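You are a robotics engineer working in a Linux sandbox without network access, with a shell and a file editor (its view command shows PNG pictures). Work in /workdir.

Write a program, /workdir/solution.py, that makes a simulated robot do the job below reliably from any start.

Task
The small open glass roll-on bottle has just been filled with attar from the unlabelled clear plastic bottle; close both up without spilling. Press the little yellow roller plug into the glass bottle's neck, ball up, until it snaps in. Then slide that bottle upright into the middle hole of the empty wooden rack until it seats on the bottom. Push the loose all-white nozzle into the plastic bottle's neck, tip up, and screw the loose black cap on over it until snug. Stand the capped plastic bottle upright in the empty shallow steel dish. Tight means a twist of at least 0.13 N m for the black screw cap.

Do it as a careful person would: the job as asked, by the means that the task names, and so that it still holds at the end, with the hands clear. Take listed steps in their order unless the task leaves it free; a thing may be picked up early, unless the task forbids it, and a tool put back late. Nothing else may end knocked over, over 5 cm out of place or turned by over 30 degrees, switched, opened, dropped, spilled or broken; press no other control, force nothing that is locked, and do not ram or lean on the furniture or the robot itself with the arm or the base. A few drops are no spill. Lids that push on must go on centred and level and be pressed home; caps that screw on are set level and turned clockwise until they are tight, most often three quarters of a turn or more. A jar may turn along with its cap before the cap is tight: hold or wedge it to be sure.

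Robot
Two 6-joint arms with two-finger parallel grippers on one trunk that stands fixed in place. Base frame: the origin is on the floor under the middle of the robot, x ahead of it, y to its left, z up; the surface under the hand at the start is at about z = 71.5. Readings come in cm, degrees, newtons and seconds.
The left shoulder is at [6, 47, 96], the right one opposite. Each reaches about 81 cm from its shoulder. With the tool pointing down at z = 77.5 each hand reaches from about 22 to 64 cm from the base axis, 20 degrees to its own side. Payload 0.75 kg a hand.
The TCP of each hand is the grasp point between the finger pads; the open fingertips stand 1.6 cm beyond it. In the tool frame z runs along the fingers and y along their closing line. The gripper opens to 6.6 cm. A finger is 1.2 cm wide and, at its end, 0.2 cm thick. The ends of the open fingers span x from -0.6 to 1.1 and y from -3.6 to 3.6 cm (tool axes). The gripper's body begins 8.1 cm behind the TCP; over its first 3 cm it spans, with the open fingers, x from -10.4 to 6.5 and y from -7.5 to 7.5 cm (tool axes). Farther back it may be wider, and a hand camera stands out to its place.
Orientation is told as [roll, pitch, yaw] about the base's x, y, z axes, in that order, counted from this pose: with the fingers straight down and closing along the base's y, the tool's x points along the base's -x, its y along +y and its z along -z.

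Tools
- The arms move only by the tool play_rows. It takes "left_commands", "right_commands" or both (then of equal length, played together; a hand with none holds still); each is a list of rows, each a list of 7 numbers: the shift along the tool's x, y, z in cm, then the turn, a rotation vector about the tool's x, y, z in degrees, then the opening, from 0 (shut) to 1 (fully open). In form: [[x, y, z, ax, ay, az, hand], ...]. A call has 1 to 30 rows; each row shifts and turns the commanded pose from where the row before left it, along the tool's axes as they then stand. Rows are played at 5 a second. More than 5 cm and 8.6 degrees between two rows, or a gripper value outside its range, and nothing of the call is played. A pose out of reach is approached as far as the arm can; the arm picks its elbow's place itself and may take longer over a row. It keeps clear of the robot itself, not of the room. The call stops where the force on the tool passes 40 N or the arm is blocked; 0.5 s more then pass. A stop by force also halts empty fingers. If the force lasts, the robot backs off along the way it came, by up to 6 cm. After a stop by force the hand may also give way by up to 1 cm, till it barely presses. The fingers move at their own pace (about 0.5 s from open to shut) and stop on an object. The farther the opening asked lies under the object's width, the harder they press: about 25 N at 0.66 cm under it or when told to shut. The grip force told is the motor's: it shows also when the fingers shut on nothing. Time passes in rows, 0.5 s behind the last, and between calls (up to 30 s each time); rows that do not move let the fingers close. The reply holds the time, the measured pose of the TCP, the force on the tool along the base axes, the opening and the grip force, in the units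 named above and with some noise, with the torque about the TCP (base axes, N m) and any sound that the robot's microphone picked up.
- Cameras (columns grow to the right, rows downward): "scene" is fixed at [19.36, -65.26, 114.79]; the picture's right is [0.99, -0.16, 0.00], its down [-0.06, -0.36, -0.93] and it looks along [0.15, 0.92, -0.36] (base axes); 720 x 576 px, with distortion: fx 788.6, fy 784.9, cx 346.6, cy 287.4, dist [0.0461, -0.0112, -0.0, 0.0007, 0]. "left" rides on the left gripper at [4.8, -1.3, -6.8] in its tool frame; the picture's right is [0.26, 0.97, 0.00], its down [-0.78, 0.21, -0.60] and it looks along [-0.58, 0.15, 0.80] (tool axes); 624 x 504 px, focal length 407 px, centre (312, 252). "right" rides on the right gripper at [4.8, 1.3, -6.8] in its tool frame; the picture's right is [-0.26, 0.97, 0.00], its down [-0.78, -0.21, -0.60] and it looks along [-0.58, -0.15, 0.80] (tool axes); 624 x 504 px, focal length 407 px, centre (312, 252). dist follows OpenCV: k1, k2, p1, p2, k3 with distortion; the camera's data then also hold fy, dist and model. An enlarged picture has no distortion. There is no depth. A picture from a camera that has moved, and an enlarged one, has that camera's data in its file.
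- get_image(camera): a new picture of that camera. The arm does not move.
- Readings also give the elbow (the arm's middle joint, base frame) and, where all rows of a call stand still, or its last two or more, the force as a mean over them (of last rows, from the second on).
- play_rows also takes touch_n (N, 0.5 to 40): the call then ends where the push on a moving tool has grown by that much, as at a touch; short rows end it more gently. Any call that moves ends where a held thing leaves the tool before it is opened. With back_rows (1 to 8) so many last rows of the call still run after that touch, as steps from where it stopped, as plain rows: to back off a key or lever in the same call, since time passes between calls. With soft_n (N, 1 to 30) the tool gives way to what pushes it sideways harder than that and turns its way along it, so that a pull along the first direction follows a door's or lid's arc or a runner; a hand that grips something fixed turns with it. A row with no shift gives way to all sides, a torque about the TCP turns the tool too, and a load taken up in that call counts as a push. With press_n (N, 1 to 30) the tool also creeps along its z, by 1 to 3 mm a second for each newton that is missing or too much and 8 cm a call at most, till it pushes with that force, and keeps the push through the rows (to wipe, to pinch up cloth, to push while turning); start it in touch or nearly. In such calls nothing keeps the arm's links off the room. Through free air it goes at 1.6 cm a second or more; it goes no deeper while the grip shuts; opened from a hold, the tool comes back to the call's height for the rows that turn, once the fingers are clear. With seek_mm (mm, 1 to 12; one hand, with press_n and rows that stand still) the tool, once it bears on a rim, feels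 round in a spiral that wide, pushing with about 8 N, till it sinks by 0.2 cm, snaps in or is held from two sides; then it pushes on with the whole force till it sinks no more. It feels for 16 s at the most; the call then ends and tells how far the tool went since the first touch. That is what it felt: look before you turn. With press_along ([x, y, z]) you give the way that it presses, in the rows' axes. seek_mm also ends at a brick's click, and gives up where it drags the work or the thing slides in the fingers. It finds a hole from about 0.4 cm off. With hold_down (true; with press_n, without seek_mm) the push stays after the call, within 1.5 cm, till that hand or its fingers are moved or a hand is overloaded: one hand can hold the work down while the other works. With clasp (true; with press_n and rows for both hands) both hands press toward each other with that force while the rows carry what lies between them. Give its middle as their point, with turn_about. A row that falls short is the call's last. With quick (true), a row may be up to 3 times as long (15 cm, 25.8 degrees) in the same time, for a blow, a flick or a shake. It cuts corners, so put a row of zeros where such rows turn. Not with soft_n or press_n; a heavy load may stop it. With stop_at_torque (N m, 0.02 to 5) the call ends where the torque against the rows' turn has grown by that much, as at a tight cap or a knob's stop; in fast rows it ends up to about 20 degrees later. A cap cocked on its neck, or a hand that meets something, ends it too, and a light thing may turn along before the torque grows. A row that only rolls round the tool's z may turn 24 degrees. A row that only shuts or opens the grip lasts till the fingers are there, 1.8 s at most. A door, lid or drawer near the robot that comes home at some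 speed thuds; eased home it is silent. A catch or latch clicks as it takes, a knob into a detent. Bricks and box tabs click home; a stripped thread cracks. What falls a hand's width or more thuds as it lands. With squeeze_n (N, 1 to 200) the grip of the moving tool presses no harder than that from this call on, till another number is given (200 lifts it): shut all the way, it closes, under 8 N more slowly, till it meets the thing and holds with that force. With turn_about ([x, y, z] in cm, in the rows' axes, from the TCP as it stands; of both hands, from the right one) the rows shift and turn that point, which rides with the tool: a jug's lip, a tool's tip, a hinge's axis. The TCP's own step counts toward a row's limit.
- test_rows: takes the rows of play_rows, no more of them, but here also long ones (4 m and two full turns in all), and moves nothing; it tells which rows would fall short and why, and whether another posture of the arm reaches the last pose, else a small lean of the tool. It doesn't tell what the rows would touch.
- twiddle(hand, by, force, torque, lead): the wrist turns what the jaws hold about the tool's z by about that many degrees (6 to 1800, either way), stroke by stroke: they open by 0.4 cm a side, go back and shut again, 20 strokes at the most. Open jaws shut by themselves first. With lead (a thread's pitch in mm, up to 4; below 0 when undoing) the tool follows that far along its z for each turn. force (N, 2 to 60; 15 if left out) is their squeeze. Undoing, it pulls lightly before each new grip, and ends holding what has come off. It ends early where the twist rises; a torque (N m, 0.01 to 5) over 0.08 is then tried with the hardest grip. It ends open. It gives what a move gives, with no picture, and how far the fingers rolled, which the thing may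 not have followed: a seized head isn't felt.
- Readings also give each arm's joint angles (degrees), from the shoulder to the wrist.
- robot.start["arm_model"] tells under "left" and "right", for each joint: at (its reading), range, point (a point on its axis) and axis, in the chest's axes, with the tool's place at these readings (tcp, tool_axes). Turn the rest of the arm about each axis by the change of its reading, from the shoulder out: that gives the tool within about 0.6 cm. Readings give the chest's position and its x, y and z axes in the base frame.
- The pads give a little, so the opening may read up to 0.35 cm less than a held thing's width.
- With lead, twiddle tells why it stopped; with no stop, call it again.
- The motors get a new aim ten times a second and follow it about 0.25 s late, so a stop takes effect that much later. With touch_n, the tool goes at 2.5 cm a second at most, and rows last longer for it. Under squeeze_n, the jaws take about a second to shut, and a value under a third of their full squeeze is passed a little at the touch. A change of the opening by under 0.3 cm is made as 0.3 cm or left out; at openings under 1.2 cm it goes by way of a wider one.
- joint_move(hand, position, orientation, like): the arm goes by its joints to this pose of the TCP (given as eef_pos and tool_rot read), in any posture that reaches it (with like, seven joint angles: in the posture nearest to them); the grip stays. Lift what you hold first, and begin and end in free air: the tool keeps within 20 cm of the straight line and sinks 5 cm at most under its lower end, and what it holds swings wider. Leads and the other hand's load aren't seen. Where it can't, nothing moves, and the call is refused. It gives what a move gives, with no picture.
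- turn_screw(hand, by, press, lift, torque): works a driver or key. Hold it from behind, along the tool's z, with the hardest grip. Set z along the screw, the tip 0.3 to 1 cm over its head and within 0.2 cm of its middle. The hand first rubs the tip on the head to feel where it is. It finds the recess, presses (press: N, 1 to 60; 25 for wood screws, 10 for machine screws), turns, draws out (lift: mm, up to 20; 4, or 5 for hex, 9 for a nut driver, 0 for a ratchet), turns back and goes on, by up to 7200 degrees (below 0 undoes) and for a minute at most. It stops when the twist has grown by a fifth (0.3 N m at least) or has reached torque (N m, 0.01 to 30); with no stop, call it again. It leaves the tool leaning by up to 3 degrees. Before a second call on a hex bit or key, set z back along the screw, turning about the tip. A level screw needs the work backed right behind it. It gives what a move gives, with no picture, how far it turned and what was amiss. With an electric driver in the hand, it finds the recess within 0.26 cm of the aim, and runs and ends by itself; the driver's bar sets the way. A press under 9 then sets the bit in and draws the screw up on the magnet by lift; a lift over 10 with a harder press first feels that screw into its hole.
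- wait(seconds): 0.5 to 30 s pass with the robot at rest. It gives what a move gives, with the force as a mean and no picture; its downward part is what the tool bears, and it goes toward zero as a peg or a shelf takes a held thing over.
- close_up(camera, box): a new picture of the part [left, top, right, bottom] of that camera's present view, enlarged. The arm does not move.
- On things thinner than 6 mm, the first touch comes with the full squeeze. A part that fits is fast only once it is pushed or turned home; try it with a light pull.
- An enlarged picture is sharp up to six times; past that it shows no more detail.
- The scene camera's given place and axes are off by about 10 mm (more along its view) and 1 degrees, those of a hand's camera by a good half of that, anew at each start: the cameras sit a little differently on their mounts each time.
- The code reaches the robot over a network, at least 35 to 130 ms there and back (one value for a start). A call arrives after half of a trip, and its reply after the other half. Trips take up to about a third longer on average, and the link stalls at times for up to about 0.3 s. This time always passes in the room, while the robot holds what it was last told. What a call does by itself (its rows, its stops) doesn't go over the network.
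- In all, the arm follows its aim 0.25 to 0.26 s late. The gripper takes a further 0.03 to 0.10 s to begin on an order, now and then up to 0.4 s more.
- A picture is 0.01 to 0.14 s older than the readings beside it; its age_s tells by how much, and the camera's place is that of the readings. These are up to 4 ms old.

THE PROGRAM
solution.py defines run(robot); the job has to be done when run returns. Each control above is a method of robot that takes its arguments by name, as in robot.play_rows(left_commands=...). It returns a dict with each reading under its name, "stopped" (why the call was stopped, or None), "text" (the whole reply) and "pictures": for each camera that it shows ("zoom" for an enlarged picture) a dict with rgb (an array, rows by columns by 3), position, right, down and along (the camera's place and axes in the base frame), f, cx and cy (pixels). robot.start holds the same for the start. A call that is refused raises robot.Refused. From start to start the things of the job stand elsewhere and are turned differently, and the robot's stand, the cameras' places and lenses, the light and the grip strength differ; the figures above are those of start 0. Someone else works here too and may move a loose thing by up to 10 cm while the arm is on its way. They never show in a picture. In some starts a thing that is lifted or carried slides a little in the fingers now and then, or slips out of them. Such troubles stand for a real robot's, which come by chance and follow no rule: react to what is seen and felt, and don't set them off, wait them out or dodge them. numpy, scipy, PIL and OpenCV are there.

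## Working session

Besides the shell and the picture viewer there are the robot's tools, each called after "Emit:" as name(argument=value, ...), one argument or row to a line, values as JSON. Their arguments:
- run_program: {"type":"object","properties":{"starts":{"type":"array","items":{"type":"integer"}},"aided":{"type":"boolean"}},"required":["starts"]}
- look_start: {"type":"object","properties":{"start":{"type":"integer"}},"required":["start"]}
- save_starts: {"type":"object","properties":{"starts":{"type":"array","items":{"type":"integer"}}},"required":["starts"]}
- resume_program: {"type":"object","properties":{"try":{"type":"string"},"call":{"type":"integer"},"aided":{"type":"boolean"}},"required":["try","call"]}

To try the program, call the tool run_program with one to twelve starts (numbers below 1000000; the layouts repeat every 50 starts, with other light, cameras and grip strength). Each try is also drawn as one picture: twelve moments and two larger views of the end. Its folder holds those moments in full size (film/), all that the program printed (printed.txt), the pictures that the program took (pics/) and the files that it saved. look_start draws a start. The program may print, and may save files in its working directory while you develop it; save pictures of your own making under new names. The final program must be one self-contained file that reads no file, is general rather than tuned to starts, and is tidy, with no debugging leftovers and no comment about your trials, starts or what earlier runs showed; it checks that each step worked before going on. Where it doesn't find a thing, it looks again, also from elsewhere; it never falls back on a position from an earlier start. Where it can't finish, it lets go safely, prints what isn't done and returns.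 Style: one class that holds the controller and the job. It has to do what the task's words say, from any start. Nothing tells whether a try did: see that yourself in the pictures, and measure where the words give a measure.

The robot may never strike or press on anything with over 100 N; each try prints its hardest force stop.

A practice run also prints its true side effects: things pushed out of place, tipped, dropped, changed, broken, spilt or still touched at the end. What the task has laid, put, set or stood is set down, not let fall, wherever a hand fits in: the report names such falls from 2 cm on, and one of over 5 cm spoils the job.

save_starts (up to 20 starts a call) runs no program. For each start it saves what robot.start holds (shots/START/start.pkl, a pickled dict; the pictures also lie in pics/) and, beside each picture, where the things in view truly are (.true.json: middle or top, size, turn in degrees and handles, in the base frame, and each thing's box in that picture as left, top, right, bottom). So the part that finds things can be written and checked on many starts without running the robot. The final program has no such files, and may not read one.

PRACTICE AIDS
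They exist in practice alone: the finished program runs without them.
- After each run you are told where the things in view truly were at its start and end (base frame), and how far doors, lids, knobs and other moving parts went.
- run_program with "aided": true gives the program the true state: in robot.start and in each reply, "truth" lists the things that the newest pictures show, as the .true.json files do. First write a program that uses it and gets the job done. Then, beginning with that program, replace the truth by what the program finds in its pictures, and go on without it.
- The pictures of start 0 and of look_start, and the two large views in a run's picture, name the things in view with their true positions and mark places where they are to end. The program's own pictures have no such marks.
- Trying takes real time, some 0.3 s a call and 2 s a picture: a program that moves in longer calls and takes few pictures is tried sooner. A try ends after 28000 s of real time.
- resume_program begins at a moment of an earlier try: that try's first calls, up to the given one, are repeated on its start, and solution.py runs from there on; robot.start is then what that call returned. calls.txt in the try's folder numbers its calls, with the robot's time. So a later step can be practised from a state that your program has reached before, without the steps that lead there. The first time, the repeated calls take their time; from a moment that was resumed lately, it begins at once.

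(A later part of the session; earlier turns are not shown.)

```bash
cd /workdir && cat src/p1_geometry.py src/p2_vision.py
```

```text
"""Closes a roll-on bottle and a plastic bottle and puts both away. Lengths in cm, angles in radians."""
import itertools
from types import SimpleNamespace

import cv2
import numpy as np
from scipy.spatial.transform import Rotation

DEG = np.pi / 180
UP = np.array([0.0, 0.0, 1.0])
TABLE = 71.5
CRUISE = 13.0  # height over the table at which the hand and its load pass over everything

# ---------------------------------------------------------------- the arms

JOINTS = [0, 1, 3, 4, 5, 6]  # the joints of the readings that move
DOWN = np.diag([-1.0, 1.0, -1.0])  # the tool's axes at zero roll, pitch and yaw
TIP = np.array([0.31, 0.0, 1.68])  # between the fingertips, in the tool frame
PADS = np.array([0.31, 0.0, 0.9])  # between the pads
WRIST = np.array([0.0, 0.0, -20.0])
REACH, STRETCH = 55.5, 58.0  # from shoulder to wrist: for fine work, and at the most
FULL_OPENING = 6.6
LAG = np.array([0.0, -1.3, -0.35, 0.0, 0.0, 0.0]) * DEG  # command minus reading, midway in the friction
SLACK = np.array([0.1, 1.1, 0.3, 0.2, 0.2, 0.22]) * DEG  # how far a command must lead to beat the friction
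JERK = np.array([0.06, 0.13, 0.2, 0.1, 0.12, 0.12]) * DEG  # scatter of a joint's small step
STIFFNESS = np.array([150.0, 160.0, 290.0, 45.0, 48.0, 80.0])  # N m / rad
# Likely size of an arm's errors: joint zeros, sag per N m, base shift and turn, camera shift and turn, fingers.
ERRORS = np.r_[[2 * DEG] * 6, np.array([0.01, 0.1, 0.1, 0.5, 0.5, 0.5]) * DEG, [0.5] * 3, [0.5 * DEG] * 3,
               [0.5] * 3, [0.5 * DEG] * 3, [0.08] * 3]


def rotation(vector):
    return cv2.Rodrigues(np.asarray(vector, float))[0]


def rotation_vector(matrix):
    return Rotation.from_matrix(matrix).as_rotvec()


def orthonormal(columns):
    left, _, right = np.linalg.svd(np.array(columns, float).T)
    return left @ right


def wrap(angle):
    return (angle + np.pi) % (2 * np.pi) - np.pi


def heading(vector):
    return np.arctan2(vector[..., 1], vector[..., 0])


def over(place, height):
    """The point at this height over a place on the table."""
    return np.array([place[0], place[1], TABLE + height])


def apart(one, other):
    return np.hypot(one[0] - other[0], one[1] - other[1])


def attitude(yaw, lean=0.0):
    """Tool axes for fingers that point down and lean forward, in the direction of the yaw."""
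    return rotation(UP * yaw) @ rotation([0, -lean, 0]) @ DOWN


def yaw_of(axes):
    return np.arctan2(-axes[0, 1], axes[1, 1])


def bearing(arm, point):
    return heading(np.asarray(point)[:2] - arm.shoulder[:2])


def make_arm(start, name):
    model, picture = start["arm_model"][name], start["pictures"][name]
    chest = np.array(start["chest position"])
    points, spindles = np.array(model["point"])[JOINTS] + chest, np.array(model["axis"])[JOINTS]
    tcp, axes = np.array(model["tcp"]) + chest, orthonormal(model["tool_axes"])
    zero = np.array(model["at"])[JOINTS] * DEG
    return SimpleNamespace(
        name=name, side=np.sign(points[1, 1]), shoulder=points[1], points=points, tcp=tcp, axes=axes, zero=zero,
        spindles=spindles / np.linalg.norm(spindles, axis=1)[:, None], limits=np.array(model["range"])[JOINTS] * DEG,
        eye=axes.T @ (picture["position"] - tcp), sight=axes.T @ camera_axes(picture),
        lens=np.array([picture["f"], picture["cx"], picture["cy"]]), size=np.array(picture["rgb"].shape[1::-1]),
        errors=np.zeros(len(ERRORS)), joints=zero.copy(), command=zero.copy(), lag=LAG.copy(),
        opening=FULL_OPENING, load=None, hold=None, origin=None)


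def spindle(arm):
    """The point between the fingertips that is nearest to the wrist's axis."""
    return np.array([np.clip(-arm.errors[24], -0.02, 0.3), 0.0, TIP[2]])


def camera_axes(picture):
    return orthonormal([picture["right"], picture["down"], picture["along"]])


def chain(arm, joints):
    """The TCP and the tool's axes as the motors tell them, with a point on each joint and its axis."""
    turn, shift, points, spindles = np.eye(3), np.zeros(3), np.empty((6, 3)), np.empty((6, 3))
    for i, angle in enumerate(joints - arm.zero):
        points[i], spindles[i] = turn @ arm.points[i] + shift, turn @ arm.spindles[i]
        turn = turn @ rotation(arm.spindles[i] * angle)
        shift = points[i] - turn @ arm.points[i]
    return turn @ arm.tcp + shift, turn @ arm.axes, points, spindles


def jacobian(arm, joints, tip):
    tcp, axes, points, spindles = chain(arm, joints)
    return np.vstack([np.cross(spindles, tcp + axes @ tip - points).T, spindles.T])


def weight_torques(arm, joints):
    """Roughly what the arm's own weight asks of each joint, in N m."""
    tcp, axes, points, spindles = chain(arm, joints)
    masses = ((1, (points[1] + points[2]) / 2, 8.0), (3, (points[2] + points[4]) / 2, 8.0),
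              (4, points[4] + axes[:, 2] * 7, 8.0), (5, tcp + axes @ [-6, 0, -10], 2.0))
    return sum(weight / 100 * (np.cross(centre - points, -UP) * spindles).sum(1) * (np.arange(6) <= joint)
               for joint, centre, weight in masses)


def flange(arm, joints, errors, torques=None):
    """Where the tool frame truly is, given the arm's errors."""
    torques = weight_torques(arm, joints) if torques is None else torques
    tcp, axes = chain(arm, joints + errors[:6] + errors[6:12] * torques)[:2]
    turn = rotation(errors[15:18])
    return turn @ (tcp - arm.shoulder) + arm.shoulder + errors[12:15], turn @ axes


def tool_pose(arm, joints, tip):
    """True place of a point that rides with the fingers, and the tool's true axes."""
    tcp, axes = flange(arm, joints, arm.errors)
    return tcp + axes @ (tip + arm.errors[24:27]), axes


def camera_pose(arm, joints, errors, torques=None):
    tcp, axes = flange(arm, joints, errors, torques)
    return tcp + axes @ (arm.eye + errors[18:21]), axes @ rotation(errors[21:24]) @ arm.sight


def solve(arm, point, axes, joints, tip=None):
    """Joint readings that bring the tip truly to a pose (without a tip: that read as this TCP), and the miss."""
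    scale = np.array([1, 1, 1, 20, 20, 20])
    for _ in range(40):
        now, turn = chain(arm, joints)[:2] if tip is None else tool_pose(arm, joints, tip)
        miss = np.r_[point - now, rotation_vector(axes @ turn.T)] * scale
        if np.abs(miss).max() < 1e-3:
            break
        slopes = jacobian(arm, joints, np.zeros(3) if tip is None else tip) * scale[:, None]
        step = np.linalg.solve(slopes.T @ slopes + 0.01 * np.eye(6), slopes.T @ miss)
        joints = joints + step * min(1.0, 0.3 / np.abs(step).max())
    return joints, np.linalg.norm(miss)


def posture(arm, point, axes, tip):
    """Joint readings for a pose, with the elbow up as at the start, and the miss."""
    joints, was, now = arm.zero.copy(), bearing(arm, arm.tcp), bearing(arm, point)
    joints[0] += (now - was) * np.sign(arm.spindles[0, 2])
    joints[5] += (wrap(yaw_of(axes) - now) - wrap(yaw_of(arm.axes) - was)) * np.sign(arm.spindles[5, 2])
    return solve(arm, point, axes, joints, tip)



# ---------------------------------------------------------------- the things

# profile: (radius, height) from foot to top.
# blob, to search by: (channel, height, inner radius, outer radius, full contrast between the two).
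# rings, to measure by: (radius, height, first and last degree from the side that faces the camera, channel).
# The channels are those in which the inside is the brighter.
# grip: the fingertips' height; width: what the jaws then read; seat: the foot's height when home on its bottle;
# rim: the height at which the next part meets it.
SHAPES = {
    "rack": dict(
        profile=[(3.2, 0), (3.2, 3.1)], spread=3.6 * np.arange(-2, 3), floor=0.8, hole=2.2),
    "dish": dict(
        profile=[(4.0, 0), (5.0, 1.7)], blob=("blue", 0.7, 3.4, 6.2, 1.0), floor=0.7,
        rings=[(5.0, 1.7, 0, 360, "pale")]),
    "plug": dict(
        profile=[(0.48, 0), (0.62, 0.8), (0.53, 1.2), (0.2, 1.6)], blob=("yellow", 1.0, 0.3, 1.6, 0.5),
        rings=[(0.62, 0.77, -96, 96, "yellow"), (0.43, 1.35, 130, 230, "green")],
        grip=1.07, width=0.86, seat=5.83, rim=1.6),
    "nozzle": dict(
        profile=[(0.92, 0), (1.0, 1.27), (0.25, 2.15)], blob=("blue", 1.1, 0.6, 2.2, 0.9),
        rings=[(0.99, 1.27, 80, 280, "blue"), (0.92, 0.02, -50, 50, "pale")],
        grip=1.45, width=0.52, seat=8.07, rim=1.27),
    "cap": dict(
        profile=[(1.29, 0), (1.29, 2.6)], blob=("black", 1.3, 0.6, 3.1, 0.6),
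        rings=[(1.27, 2.57, 100, 260, "black"), (1.28, 0.02, -80, 80, "black")],
        grip=1.1, width=2.44, seat=7.95, rim=2.6),
    "plastic bottle": dict(
        profile=[(2.3, 0), (2.3, 7.0), (1.3, 9.15)], blob=("blue", 7.95, 1.08, 3.6, 0.5),
        rings=[(1.185, 7.95, -70, 70, "white"), (0.985, 7.9, 120, 240, "-white")],
        grip=8.1, width=2.1, rim=9.15),
    "glass bottle": dict(
        profile=[(0.9, 0), (0.9, 5.2), (0.67, 6.6)], blob=("pale", 5.8, 0.4, 1.7, 0.2),
        rings=[(0.665, 6.57, 100, 260, "blue"), (0.505, 6.6, 0, 360, "-blue")],
        grip=4.0, width=1.7, rim=6.6),
}
# The corners of a finger in the tool frame, with y counted from its pad: four at the tip, four at the root.
FINGER = np.array([[0.8, 0.17, 1.69], [0.81, 0, 1.69], [-0.18, 0, 1.675], [-0.18, 0.17, 1.675],
                   [1.62, 1.965, -2.4], [1.62, 0.4, -2.4], [-1.66, 0.4, -2.4], [-1.66, 1.965, -2.4]])


def make_thing(name):
    return SimpleNamespace(**{"name": name, "foot": None, "yaw": 0.0, "spread": [0.0], **SHAPES[name]})


def height_of(thing):
    return thing.profile[-1][1]


def opening_for(thing):
    return thing.width + 2.0


def mark_of(thing):
    """The point on a thing's axis that its rings lie round."""
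    return UP * np.mean([ring[1] for ring in thing.rings])


def crown(bottle, part):
    """From now on a bottle is known by the part that sits on it."""
    bottle.profile = bottle.profile + [(radius, height + part.seat) for radius, height in part.profile]
    bottle.rings = [(radius, height + part.seat, *rest) for radius, height, *rest in part.rings]
    bottle.blob = (part.blob[0], part.blob[1] + part.seat, *part.blob[2:])
    bottle.rim = part.seat + part.rim
    if part.width > bottle.width:
        bottle.grip, bottle.width = part.seat + part.grip, part.width


def pillars(thing):
    """A thing as upright cylinders: x, y and z of the top, and the radius."""
    return np.array([np.r_[thing.foot + rotation(UP * thing.yaw) @ [along, 0, height], radius]
                     for along in thing.spread for radius, height in thing.profile])


def holes(rack):
    return np.array([rack.foot + rotation(UP * rack.yaw) @ [along, 0, height_of(rack)] for along in rack.spread])


# ---------------------------------------------------------------- pictures

CELL = 0.2
PLAN = np.stack(np.meshgrid(np.arange(14, 72, CELL), np.arange(-44, 44, CELL)), -1)  # the table that is searched


def make_view(arm, picture, opening):
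    few = picture["rgb"][::6, ::6].reshape(-1, 3).astype(np.float32)
    wood = few[(few[:, 0] > 1.25 * few[:, 2]) & (few[:, 0] > 1.15 * few[:, 1]) & (few[:, 2] > 0.35 * few[:, 0] + 8)]
    return refresh(SimpleNamespace(
        arm=arm, joints=arm.joints.copy(), torques=weight_torques(arm, arm.joints), opening=opening, sightings=[],
        rgb=picture["rgb"], wood=np.median(wood if len(wood) > 200 else few, axis=0), focal=picture["f"],
        centre=np.array([picture["cx"], picture["cy"]]) - 0.5))


def refresh(view):
    """Place a view by what is now known of its arm's errors, and mask the fingers."""
    view.eye, view.axes = camera_pose(view.arm, view.joints, view.arm.errors, view.torques)
    view.clear = np.ones(view.rgb.shape[:2], np.float32)
    for side in (-1, 1):
        corners = finger_corners(view, side, view.arm.errors)
        corners[4:] += 0.7 * (corners[4:] - corners[:4])
        hide(view.clear, pixels(view, corners), 0.008 * view.focal)
    return view


def finger_corners(view, side, errors):
    tcp, axes = flange(view.arm, view.joints, errors, view.torques)
    return tcp + ((FINGER + [0, view.opening / 2, 0]) * [1, side, 1] + errors[24:27]) @ axes.T


def hide(mask, corners, margin):
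    hull = cv2.convexHull(np.clip(corners, -3e4, 3e4).astype(np.int32))
    cv2.fillPoly(mask, [hull], 0)
    cv2.polylines(mask, [hull], True, 0, max(1, int(2 * margin)))


def pixels(view, points):
    rays = (points - view.eye) @ view.axes
    return view.centre + view.focal * rays[..., :2] / np.maximum(rays[..., 2:], 0.5)


def trace_back(view, pixel, z):
    ray = view.axes @ np.r_[(pixel - view.centre) / view.focal, 1]
    return view.eye + ray * (z - view.eye[2]) / ray[2]


def sample(image, places):
    return cv2.remap(image, places.astype(np.float32), None, cv2.INTER_LINEAR)


def channel(view, name, blur, window=np.s_[:, :]):
    """One feature of a picture's colours, with the table's colour as the unit. A leading minus turns it round."""
    if name.startswith("-"):
        return -channel(view, name[1:], blur, window)
    rgb = cv2.GaussianBlur(view.rgb[window].astype(np.float32), (0, 0), blur)
    red, green, blue = np.moveaxis(rgb / view.wood, -1, 0)
    return {"blue": lambda: blue, "green": lambda: green, "black": lambda: blue - 2 * red,
            "yellow": lambda: 2 * green - red - blue, "pale": lambda: 3 * (blue - red) / (red + blue + 0.2),
            "white": lambda: np.maximum(rgb.min(2) - 150, 0) / 50}[name]()


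# ---------------------------------------------------------------- outlines
# An outline is a list of strokes: (points along a line, channel), brighter on the left as the camera sees it.


def ring_outline(view, rings, foot):
    strokes = []
    for radius, height, first, last, name in rings:
        angles = heading(view.eye - foot) + np.arange(first, last + 1, 6) * DEG
        strokes.append((foot + np.c_[radius * np.cos(angles), radius * np.sin(angles), height + 0 * angles], name))
    return strokes


def hole_outline(rack, middle, yaw):
    corners = rack.hole / 2 * np.array([[1, 1, 0], [-1, 1, 0], [-1, -1, 0], [1, -1, 0]]) @ rotation(UP * yaw).T
    return [(middle + np.linspace(one, other, 13)[1:-1], "-green")
            for one, other in zip(corners, np.roll(corners, -1, axis=0))]


def finger_outline(view, side):
    corners = finger_corners(view, side, view.arm.errors)
    corners[4:] = corners[:4] + 0.4 * (corners[4:] - corners[:4])
    edge = corners[[4, 0, 1, 2, 6][::side]]
    return [(np.linspace(one, other, 4 + int(10 * np.linalg.norm(other - one))), "-green")
            for one, other in zip(edge, edge[1:])]


def match(view, outline, reach):
    """Shift an outline by up to so many cm till it lies on the picture's edges.
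    Returns the shift in pixels, how well it fits (0 to 1) and the share of it that is in sight."""
    scale = view.focal / np.linalg.norm(outline[0][0][0] - view.eye)
    lines = [pixels(view, points) for points, _ in outline]
    spots = np.vstack([(line[1:] + line[:-1]) / 2 for line in lines])
    lefts = np.vstack([np.diff(line, axis=0)[:, ::-1] * [1, -1] for line in lines])
    lefts /= np.linalg.norm(lefts, axis=1)[:, None] + 1e-9
    names = np.concatenate([[name] * (len(points) - 1) for points, name in outline])
    shift, reach, coarse = np.zeros(2), reach * scale, np.clip(0.03 * scale, 1.0, 3.5)
    corner = np.maximum(spots.min(0) - reach - 20, 0).astype(int)
    end = np.minimum(spots.max(0) + reach + 20, view.arm.size).astype(int)
    if np.any(end - corner < 20):
        return shift, 0.0, 0.0
    window = np.s_[corner[1]:end[1], corner[0]:end[0]]
    for blur, step in ((coarse, max(coarse, reach / 80)), (1.0, 0.3 * coarse), (1.0, 0.08 * coarse)):
        steps = step * np.arange(-int(reach / step), int(reach / step) + 1)
        shifts = shift + np.stack(np.meshgrid(steps, steps), -1).reshape(-1, 1, 2)
        seen, fits = sample(view.clear, spots + shift[None, None])[0] > 0.99, np.zeros(len(shifts))
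        for name in set(names[seen]):
            image, part = channel(view, name, blur, window), seen & (names == name)
            places, across = spots[part] + shifts - corner, lefts[part] * blur
            rise = sample(image, places + across) - sample(image, places - across)
            fits += (rise / (np.abs(rise) + 0.15)).sum(1) / seen.sum()
        shift, reach = shifts[fits.argmax(), 0] if seen.any() else shift, 1.3 * step
    return shift, fits.max(), seen.mean()


def fit_rings(view, thing, foot, reach):
    """Where a thing's foot lies at this height, how well it fits there and the share of it in sight."""
    mark = mark_of(thing)
    for span in (reach, 0.1):
        shift, fit, share = match(view, ring_outline(view, thing.rings, foot), span)
        foot = trace_back(view, pixels(view, foot + mark) + shift, foot[2] + mark[2]) - mark
    return foot, fit, share


# ---------------------------------------------------------------- searching


def plan_view(view, image, height):
    """A picture as if seen straight from above, true for what lies at this height."""
    return sample(image, pixels(view, np.dstack([PLAN, np.full(PLAN.shape[:2], TABLE + height)])))


def ring_kernel(radius):
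    size = int(radius / CELL + 0.5)
    kernel, angles = np.zeros((2 * size + 1,) * 2, np.uint8), np.arange(16) * np.pi / 8
    kernel[tuple(np.rint(size + radius / CELL * np.array([np.cos(angles), np.sin(angles)])).astype(int))] = 1
    return kernel


def blob_map(view, clear, name, height, inner, outer):
    """How much brighter than its surroundings each place is, and where that can be told."""
    near = np.linalg.norm(PLAN - view.eye[:2], axis=-1) < 1.5 * (view.eye[2] - TABLE)
    seen = (near & (plan_view(view, clear, height) > 0.99)).astype(np.float32)
    plan = plan_view(view, channel(view, name, 1.5), height)
    core = cv2.filter2D(plan, -1, ring_kernel(inner) / ring_kernel(inner).sum())
    soft = cv2.blur(plan * seen, (5, 5)) / (cv2.blur(seen, (5, 5)) + 1e-3)
    around = cv2.dilate(soft * seen - 9 * (1 - seen), ring_kernel(outer))
    seen = cv2.erode(seen, ring_kernel(0.8 * inner + 0.4))
    return seen * (core - around), seen


def peaks(scores, count, spacing):
    scores, found = scores.copy(), []
    for _ in range(count):
        best = np.unravel_index(scores.argmax(), scores.shape)
        found.append((PLAN[best], scores[best]))
        scores[np.linalg.norm(PLAN - PLAN[best], axis=-1) < spacing] = -9
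    return found


def find_holes(view, rack):
    """The rack's holes from right to left, as a row of evenly spaced dark blobs; None unless all of them show."""
    scores = blob_map(view, view.clear, "-green", height_of(rack), 0.4, 1.8)[0]
    spots = np.array(sorted((place for place, score in peaks(scores, 12, 2.0) if score > 0.15), key=lambda p: p[1]))
    for one, other in itertools.combinations(spots, 2):
        gaps = np.linalg.norm(np.linspace(one, other, len(rack.spread))[:, None] - spots, axis=-1)
        if abs(apart(one, other) / np.ptp(rack.spread) - 1) < 0.2 and gaps.min(1).max() < 0.8:
            return np.array([over(spot, height_of(rack)) for spot in spots[gaps.argmin(1)]])
    return None


def find_thing(views, thing, others):
    """Where a thing stands out in most views and shows its outline, the others aside; None if nowhere."""
    angles = np.arange(12)[:, None] * np.pi / 6
    circle = np.hstack([np.cos(angles), np.sin(angles), 0 * angles])
    solids = [np.vstack([pillar[:3] + pillar[3] * circle for pillar in pillars(other)]) for other in others]
    votes, count = [], 2
    for view in views:
        clear = view.clear.copy()
        for points in solids:
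            hide(clear, pixels(view, points), 3)
        scores, seen = blob_map(view, clear, *thing.blob[:4])
        votes.append(np.clip(scores / thing.blob[4], 0, 1))
        count = count + seen
    best, most = None, 0.04
    for place, score in peaks(cv2.blur((np.sum(votes, axis=0) - np.max(votes, axis=0)) / count, (3, 3)), 3, 3.0):
        fits = [fit_rings(view, thing, over(place, 0), 0.8) for view in views]
        feet, fits = ([found[i] for found in fits if found[2] > 0.6] for i in (0, 1))
        if len(feet) > 1 and score * np.median(fits) > most:
            best, most = np.median(feet, axis=0), score * np.median(fits)
    return best


# ---------------------------------------------------------------- calibration


def sight(view, name, offset, point, outline, reach, least=0.9):
    """Note where in a view a point of a thing lies, if its outline is there."""
    shift, fit, share = match(view, outline, reach)
    if fit > 0.35 and share > least:
        view.sightings.append((name, np.array(offset, float), pixels(view, point) + shift))


def sight_holes(view, rack, middles, reach):
    for along, middle in zip(rack.spread, middles):
        outline = hole_outline(rack, middle, heading(middles[-1] - middles[0]))
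        sight(view, rack.name, [along, 0, height_of(rack)], middle, outline, reach, 0.65)


def sight_fingers(views, reach):
    """The fingers stand still in an arm's views, so a blend of the views shows them on a plain ground."""
    blend = SimpleNamespace(**vars(views[0]))
    blend.rgb, blend.clear = np.percentile([view.rgb for view in views], 70, axis=0), np.ones_like(blend.clear)
    for side in (-1, 1):
        tip = finger_corners(blend, side, blend.arm.errors)[1]
        sight(blend, "finger", [0, side, 0], tip, finger_outline(blend, side), reach)


def calibrate(arms, views, things):
    """Fit the arms' errors and the things' places to all sightings. Returns the usual miss in pixels."""
    count = len(arms) * len(ERRORS)
    first = np.concatenate([arm.errors / ERRORS for arm in arms] + [np.r_[t.foot[:2], t.yaw] for t in things])

    def misses(values):
        for arm, errors in zip(arms, values[:count].reshape(len(arms), -1)):
            arm.errors = errors * ERRORS
        for thing, place in zip(things, values[count:].reshape(-1, 3)):
            thing.foot, thing.yaw = over(place, 0), place[2]
        frames = {thing.name: (thing.foot, rotation(UP * thing.yaw)) for thing in things}
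        found = [values[:count], 0.1 * (values - first)[count:]]
        for view in filter(lambda view: view.sightings, views):
            view.eye, view.axes = camera_pose(view.arm, view.joints, view.arm.errors, view.torques)
            points = [finger_corners(view, offset[1], view.arm.errors)[1] if name == "finger"
                      else frames[name][0] + frames[name][1] @ offset for name, offset, _ in view.sightings]
            found.append((pixels(view, np.array(points)) - [pixel for _, _, pixel in view.sightings]).ravel() / 0.5)
        return np.concatenate(found)

    values = first
    for _ in range(12):
        now = misses(values)
        slopes = np.array([misses(values + nudge) - now for nudge in 1e-5 * np.eye(len(values))]).T / 1e-5
        weights = 1 / (1 + (now / max(2.0, 4 * np.median(np.abs(now[len(values):])))) ** 2)
        weights[:len(values)] = 1
        step = np.linalg.solve(slopes.T * weights @ slopes, -slopes.T * weights @ now)
        values = values + step
        if np.abs(step).max() < 0.02:
            break
    left = misses(values)[len(values):]
    for view in views:
        refresh(view)
    return 0.5 * np.median(np.abs(left))
```

```bash
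cd /workdir && cat src/p3_control.py src/p4_looking.py
```

```text
# ---------------------------------------------------------------- the controller

# Views of a survey: the place looked at (from the rack), yaw and lean in degrees, the camera's height.
OUTLOOKS = {
    "right": [((-7, -12), 90, 0, 26), ((-10, -18), 0, 0, 28), ((-10, -20), -45, 0, 24), ((-7, -8), 50, 20, 26),
              ((-12, -12), 150, 0, 26), ((-18, -28), 40, -10, 30), ((-20, -12), 80, 0, 30), ((-20, -24), 120, 10, 26)],
    "left": [((-5, -3), -45, -5, 34), ((-4, 2), -90, 0, 24), ((-7, 0), 0, 0, 28), ((-8, 2), 50, 0, 24),
             ((-6, 0), -45, 20, 26), ((-10, 0), -150, 0, 26), ((-20, -14), -70, 0, 32), ((-20, 0), -20, -10, 30),
             ((-20, -4), -120, 10, 26)],
}
# The hand as balls (x, y, z, radius) in the tool frame: a finger with y counted from its pad, and the rest,
# which takes in the camera's line of sight.
FINGER_BALLS = np.array([[0.3, 0.1, 1.2, 0.6], [0.15, 0.5, 0, 1.0], [0, 1.1, -1.5, 1.4], [0, 1.2, -3.0, 1.8],
                         [0, 1.0, -4.8, 2.5]])
BODY_BALLS = np.array([[4.9, 1.3, -7.2, 2.4], [4.9, -1.3, -7.2, 2.4], [0, 5.5, -10.5, 2.5], [0, -5.5, -10.5, 2.5],
                       [0, 0, -10.5, 2.5], [-4.5, 0, -11, 2.8], [-8.3, 0, -11, 2.8], [2.6, 0, -2.5, 0.8],
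                       [1.4, 0, 0, 0.5]])
SHELF = (16.0, 88.0)  # the robot's own shelf ends at this x and z
TWIST = np.array([7, 14, 21, 14, 7, 0, -7, -14, -21, -14, -7, 0]) * DEG

class Trouble(Exception):
    """A step that can't be finished."""


class AttarJob:
    """Controller of both arms, and the job done with them."""

    def __init__(self, robot):
        self.robot, self.reply = robot, robot.start
        self.left, self.right = make_arm(robot.start, "left"), make_arm(robot.start, "right")
        self.arms = (self.right, self.left)
        self.things = [make_thing(name) for name in SHAPES]
        self.rack, self.dish, self.plug, self.nozzle, self.cap, self.plastic, self.glass = self.things
        self.calibrated = False

    # ------------------------------------------------------------ moving

    def read(self, reply):
        self.reply = reply
        for arm in self.arms:
            axes = Rotation.from_euler("xyz", reply[arm.name + "_tool_rot"], degrees=True).as_matrix() @ DOWN
            guess = np.array(reply[arm.name + "_joint angles"])[JOINTS] * DEG
            arm.joints = solve(arm, np.array(reply[arm.name + "_eef_pos"]), axes, guess)[0]

    def rest(self, seconds=0.5):
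        self.read(self.robot.wait(seconds=seconds))

    def width(self, arm):
        return self.reply[arm.name + "_grip_width"]

    def pose(self, arm, tip=TIP):
        return tool_pose(arm, arm.joints, tip)

    def play(self, arm, commands, **options):
        """Send joint commands as rows. Returns whether all of them were played."""
        rows, (point, axes) = [], chain(arm, arm.command)[:2]
        for command in commands:
            goal, goal_axes = chain(arm, command)[:2]
            turn = rotation_vector(axes.T @ goal_axes)
            count = int(max(np.linalg.norm(goal - point) / 4.5, np.linalg.norm(turn) / (8.3 * DEG))) + 1
            for _ in range(count):
                rows.append(np.r_[axes.T @ (goal - point) / count, turn / count / DEG, arm.opening / FULL_OPENING])
                axes = axes @ rotation(turn / count)
            point = goal
        for first in range(0, len(rows), 30):
            part = np.array(rows[first:first + 30]).tolist()
            self.read(self.robot.play_rows(**{arm.name + "_commands": part}, **options))
            if self.reply["stopped"] or "out of reach" in self.reply["text"]:
                arm.command, arm.lag = arm.joints.copy(), LAG.copy()
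                return False
        arm.command = commands[-1].copy()
        return True

    def anchor(self, arm, joints=None):
        """Command joints outright, in free air; by default the present ones, as rows only add up, and drift."""
        command = (arm.joints if joints is None else joints) + LAG
        point, axes = chain(arm, command)[:2]
        angles = Rotation.from_matrix(axes @ DOWN.T).as_euler("xyz", degrees=True)
        try:
            self.read(self.robot.joint_move(hand=arm.name, position=point.tolist(), orientation=angles.tolist(),
                                            like=np.insert(command / DEG, 2, 0).tolist()))
        except self.robot.Refused:
            return False
        arm.command, arm.lag = arm.joints.copy() if self.reply["stopped"] else command, LAG.copy()
        return not self.reply["stopped"]

    def move(self, arm, point, axes=None, tip=TIP, pace=3.5):
        """Take the tip along a straight line, so many cm a row, leading each joint by its friction."""
        start, start_axes = self.pose(arm, tip)
        axes = start_axes if axes is None else axes
        yaws = [bearing(arm, p) + wrap(yaw_of(a) - bearing(arm, p)) for p, a in ((start, start_axes), (point, axes))]
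        first, last = (rotation(-UP * yaw) @ a for yaw, a in zip(yaws, (start_axes, axes)))
        lean = rotation_vector(last @ first.T)
        swing = np.hypot(np.linalg.norm(lean), yaws[1] - yaws[0])
        count = int(max(np.linalg.norm(point - start) / pace, swing / (7 * DEG))) + 1
        path = [arm.joints]
        for share in np.arange(1, count + 1) / count:
            turn = rotation(UP * np.interp(share, [0, 1], yaws)) @ rotation(lean * share) @ first
            joints, miss = solve(arm, start + (point - start) * share, turn, path[-1], tip)
            if miss > 0.5:
                raise Trouble(f"the {arm.name} hand can't reach {np.round(point).tolist()}")
            path.append(joints)
        leads = arm.lag + SLACK * np.clip(np.diff(path, axis=0) / 1e-3, -1, 1)
        commands = list(path[1:] + leads)
        if not self.play(arm, commands + commands[-1:] * (count > 2)):
            return False
        arm.lag += 0.6 * (arm.command - arm.joints - leads[-1])
        return True

    def nudge(self, arm, step):
        """Turn some joints a little, and keep the others stuck where they are."""
        moving = np.abs(step) > 1e-6
        still = np.clip(arm.command - arm.joints - arm.lag, -0.6 * SLACK, 0.6 * SLACK)
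        lead = arm.lag + np.where(moving, np.sign(step) * SLACK, still)
        if self.play(arm, [arm.joints + step + lead]):
            arm.lag += np.where(moving, 0.6 * (arm.command - arm.joints - lead), 0)

    def settle(self, arm, point, axes, tip=TIP, across=0.05, height=0.1, tries=14):
        """Creep up to a pose with as few joints as possible. Returns whether it is reached."""
        scale = 1 / np.array([across, across, height] + [DEG] * 3)
        for left in range(tries, -1, -1):
            now, turn = self.pose(arm, tip)
            miss = np.r_[point - now, rotation_vector(axes @ turn.T)] * scale
            there = np.hypot(*miss[:2]) < 1 and abs(miss[2]) < 1 and np.linalg.norm(miss[3:]) < 1.3
            if there or not left:
                return there
            slopes, choices = jacobian(arm, arm.joints, tip) * scale[:, None], []
            for chosen in itertools.product((0, 1), repeat=6):
                step = np.linalg.lstsq(slopes * chosen, miss, rcond=None)[0] * chosen
                cost = np.sum((slopes @ step - miss) ** 2) + 0.25 * np.sum((slopes * chosen * JERK) ** 2)
                choices.append((cost if any(chosen) else np.inf, step))
            self.nudge(arm, min(choices, key=lambda choice: choice[0])[1])

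    def grip(self, arm, opening, squeeze=200):
        arm.opening = opening
        self.play(arm, [arm.command], squeeze_n=squeeze)
        return self.width(arm)

    def aim(self, arm, point, axes, tip, force=0.0, near=None):
        """The joint command that presses down at a pose: lightly, or with about this force beyond the friction."""
        joints = solve(arm, point, axes, arm.joints if near is None else near, tip)[0]
        slopes = jacobian(arm, joints, tip)
        down = np.clip(np.linalg.solve(slopes, np.r_[-UP, 0, 0, 0]) / 5e-3, -1, 1) * [0, 1, force > 3, 1, 1, 0]
        return joints + arm.lag + SLACK * down * [1, 1, 1, force > 3, force > 3, 1] - slopes[2] * force / 100 / STIFFNESS

    def roll(self, arm, angle, command=None, step=8 * DEG, **options):
        """Turn the wrist alone, counter-clockwise as seen from above."""
        command = arm.command if command is None else command
        turns = np.linspace(0, angle, int(abs(angle) / step) + 2) * np.sign(arm.spindles[5, 2])
        return self.play(arm, [command + np.eye(6)[5] * turn for turn in turns], **options)

    def travel(self, arm, point, axes, tip=TIP, pace=3.5, height=CRUISE):
        """Rise to cruising height, cross over and come down to a pose."""
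        start = self.pose(arm, tip)[0]
        if start[2] < TABLE + height - 0.5:
            self.move(arm, over(start, height), tip=tip, pace=min(pace, 2))
        if not self.move(arm, np.r_[point[:2], max(point[2], TABLE + height)], axes, tip, pace):
            raise Trouble(f"the {arm.name} hand was stopped on its way")
        if height >= CRUISE:
            self.anchor(arm)
        if point[2] < TABLE + height:
            self.move(arm, point, axes, tip, min(pace, 2))

    def park(self, arm):
        point = over([28, 42 * arm.side], 24)
        if apart(self.pose(arm)[0], point) > 3:
            self.travel(arm, point, attitude(0))

    # ------------------------------------------------------------ looking

    def snapshot(self, arm, point=None, span=None):
        """A picture from the hand at rest; given a point, an enlarged one of so many cm round it."""
        self.rest()
        if point is None:
            picture = self.robot.get_image(camera=arm.name)["pictures"][arm.name]
        else:
            eye, axes = camera_pose(arm, arm.joints, arm.errors)
            ray = (point - eye) @ axes
            half = np.clip(span / 2 * arm.lens[0] / np.linalg.norm(ray) / arm.size[1], 1 / 12, 1 / 2) * arm.size
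            middle = np.clip(arm.lens[1:] + arm.lens[0] * ray[:2] / ray[2], half, arm.size - half)
            box = np.rint(np.r_[middle - half, middle + half]).astype(int).tolist()
            picture = self.robot.close_up(camera=arm.name, box=box)["pictures"]["zoom"]
        axes = camera_axes(picture) @ arm.sight.T
        arm.joints = solve(arm, picture["position"] - axes @ arm.eye, axes, arm.joints)[0]
        return make_view(arm, picture, self.width(arm))

    def overlook(self, arm, place, yaw, lean, height):
        """A picture of a place on the table, with the camera at this height over it. Angles in degrees."""
        axes = attitude(yaw * DEG, lean * DEG)
        ray = axes @ arm.sight @ [0, -0.22, 1]
        eye = over(place, 0) + ray * height / ray[2]
        wrist = eye + axes @ (WRIST - arm.eye) - arm.shoulder
        eye[:2] -= wrist[:2] * max(0.0, 1 - np.sqrt(STRETCH ** 2 - wrist[2] ** 2) / np.hypot(*wrist[:2]))
        self.travel(arm, eye + axes @ (TIP - arm.eye), axes)
        return self.snapshot(arm)

    def find_rack(self, arm):
        """Look from one side after another till the rack's holes show."""
        for place, yaw in (((46, 4), 45), ((46, 8), 90), ((50, 8), 0), ((42, 14), 70), ((42, -10), 20)):
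            view = self.overlook(arm, place, yaw, 0, 33)
            middles = find_holes(view, self.rack)
            if middles is not None:
                self.rack.foot, self.rack.yaw = over(middles[2], 0), heading(middles[-1] - middles[0])
                return view
        raise Trouble("the rack isn't to be seen")

    def survey(self):
        """Look over the table with both hands and find what stands on it. The first time, calibrate the arms."""
        views = []
        for arm, other in (self.arms, self.arms[::-1]):
            self.park(other)
            self.grip(arm, FULL_OPENING)
            if not views and self.glass in self.things:
                views.append(self.find_rack(arm))
            views += [self.overlook(arm, self.rack.foot[:2] + offset, *pose) for offset, *pose in OUTLOOKS[arm.name]]
        if not self.calibrated:
            self.learn_errors(views)
        self.take_stock(views, self.things[1:])
        for thing in self.things:
            if thing.foot is None:
                raise Trouble(f"the {thing.name} isn't to be seen")

    def take_stock(self, views, things):
        known = [self.rack]
        for thing in things:
            thing.foot = find_thing(views, thing, known)
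            known += [thing] * (thing.foot is not None)
        return known

    def learn_errors(self, views):
        """Calibrate on the rack's holes and the fingers, then on the opaque things as well."""
        own_views = [[view for view in views if view.arm is arm] for arm in self.arms]
        for view in views:
            middles = find_holes(view, self.rack)
            if middles is not None:
                sight_holes(view, self.rack, middles, 0.5)
        for own in own_views:
            sight_fingers(own, 1.3)
        calibrate(self.arms, views, [self.rack])
        marks = self.take_stock(views, [self.dish, self.plug, self.nozzle, self.cap])
        for reach in (1.2, 0.4):
            for view in views:
                view.sightings.clear()
                sight_holes(view, self.rack, holes(self.rack), reach)
                for thing in marks[1:]:
                    outline = ring_outline(view, thing.rings, thing.foot)
                    sight(view, thing.name, mark_of(thing), thing.foot + mark_of(thing), outline, reach)
            for own in own_views:
                sight_fingers(own, 0.3)
            miss = calibrate(self.arms, views, marks)
        if miss > 0.5 or min(sum(len(view.sightings) for view in own) for own in own_views) < 20:
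            raise Trouble("the pictures don't agree on where the arms are")
        self.calibrated = True

    def measure(self, arm, thing, foot, reach):
        """A thing's foot as an enlarged picture shows it, within so many cm of where it is thought to be."""
        view = self.snapshot(arm, foot + mark_of(thing), 2 * (thing.rings[0][0] + reach) + 1.5)
        foot, fit, share = fit_rings(view, thing, foot, reach)
        if fit < 0.25 or share < 0.2:
            raise Trouble(f"the {thing.name} isn't where it was")
        return foot

    def measure_rack(self, arm):
        """Correct the rack's place by those of its holes that the hand sees."""
        view = self.snapshot(arm)
        sight_holes(view, self.rack, holes(self.rack), 0.7)
        if not view.sightings:
            raise Trouble("the rack isn't where it was")
        feet = [trace_back(view, pixel, TABLE + offset[2]) - rotation(UP * self.rack.yaw) @ offset
                for _, offset, pixel in view.sightings]
        self.rack.foot = np.median(feet, axis=0)
```

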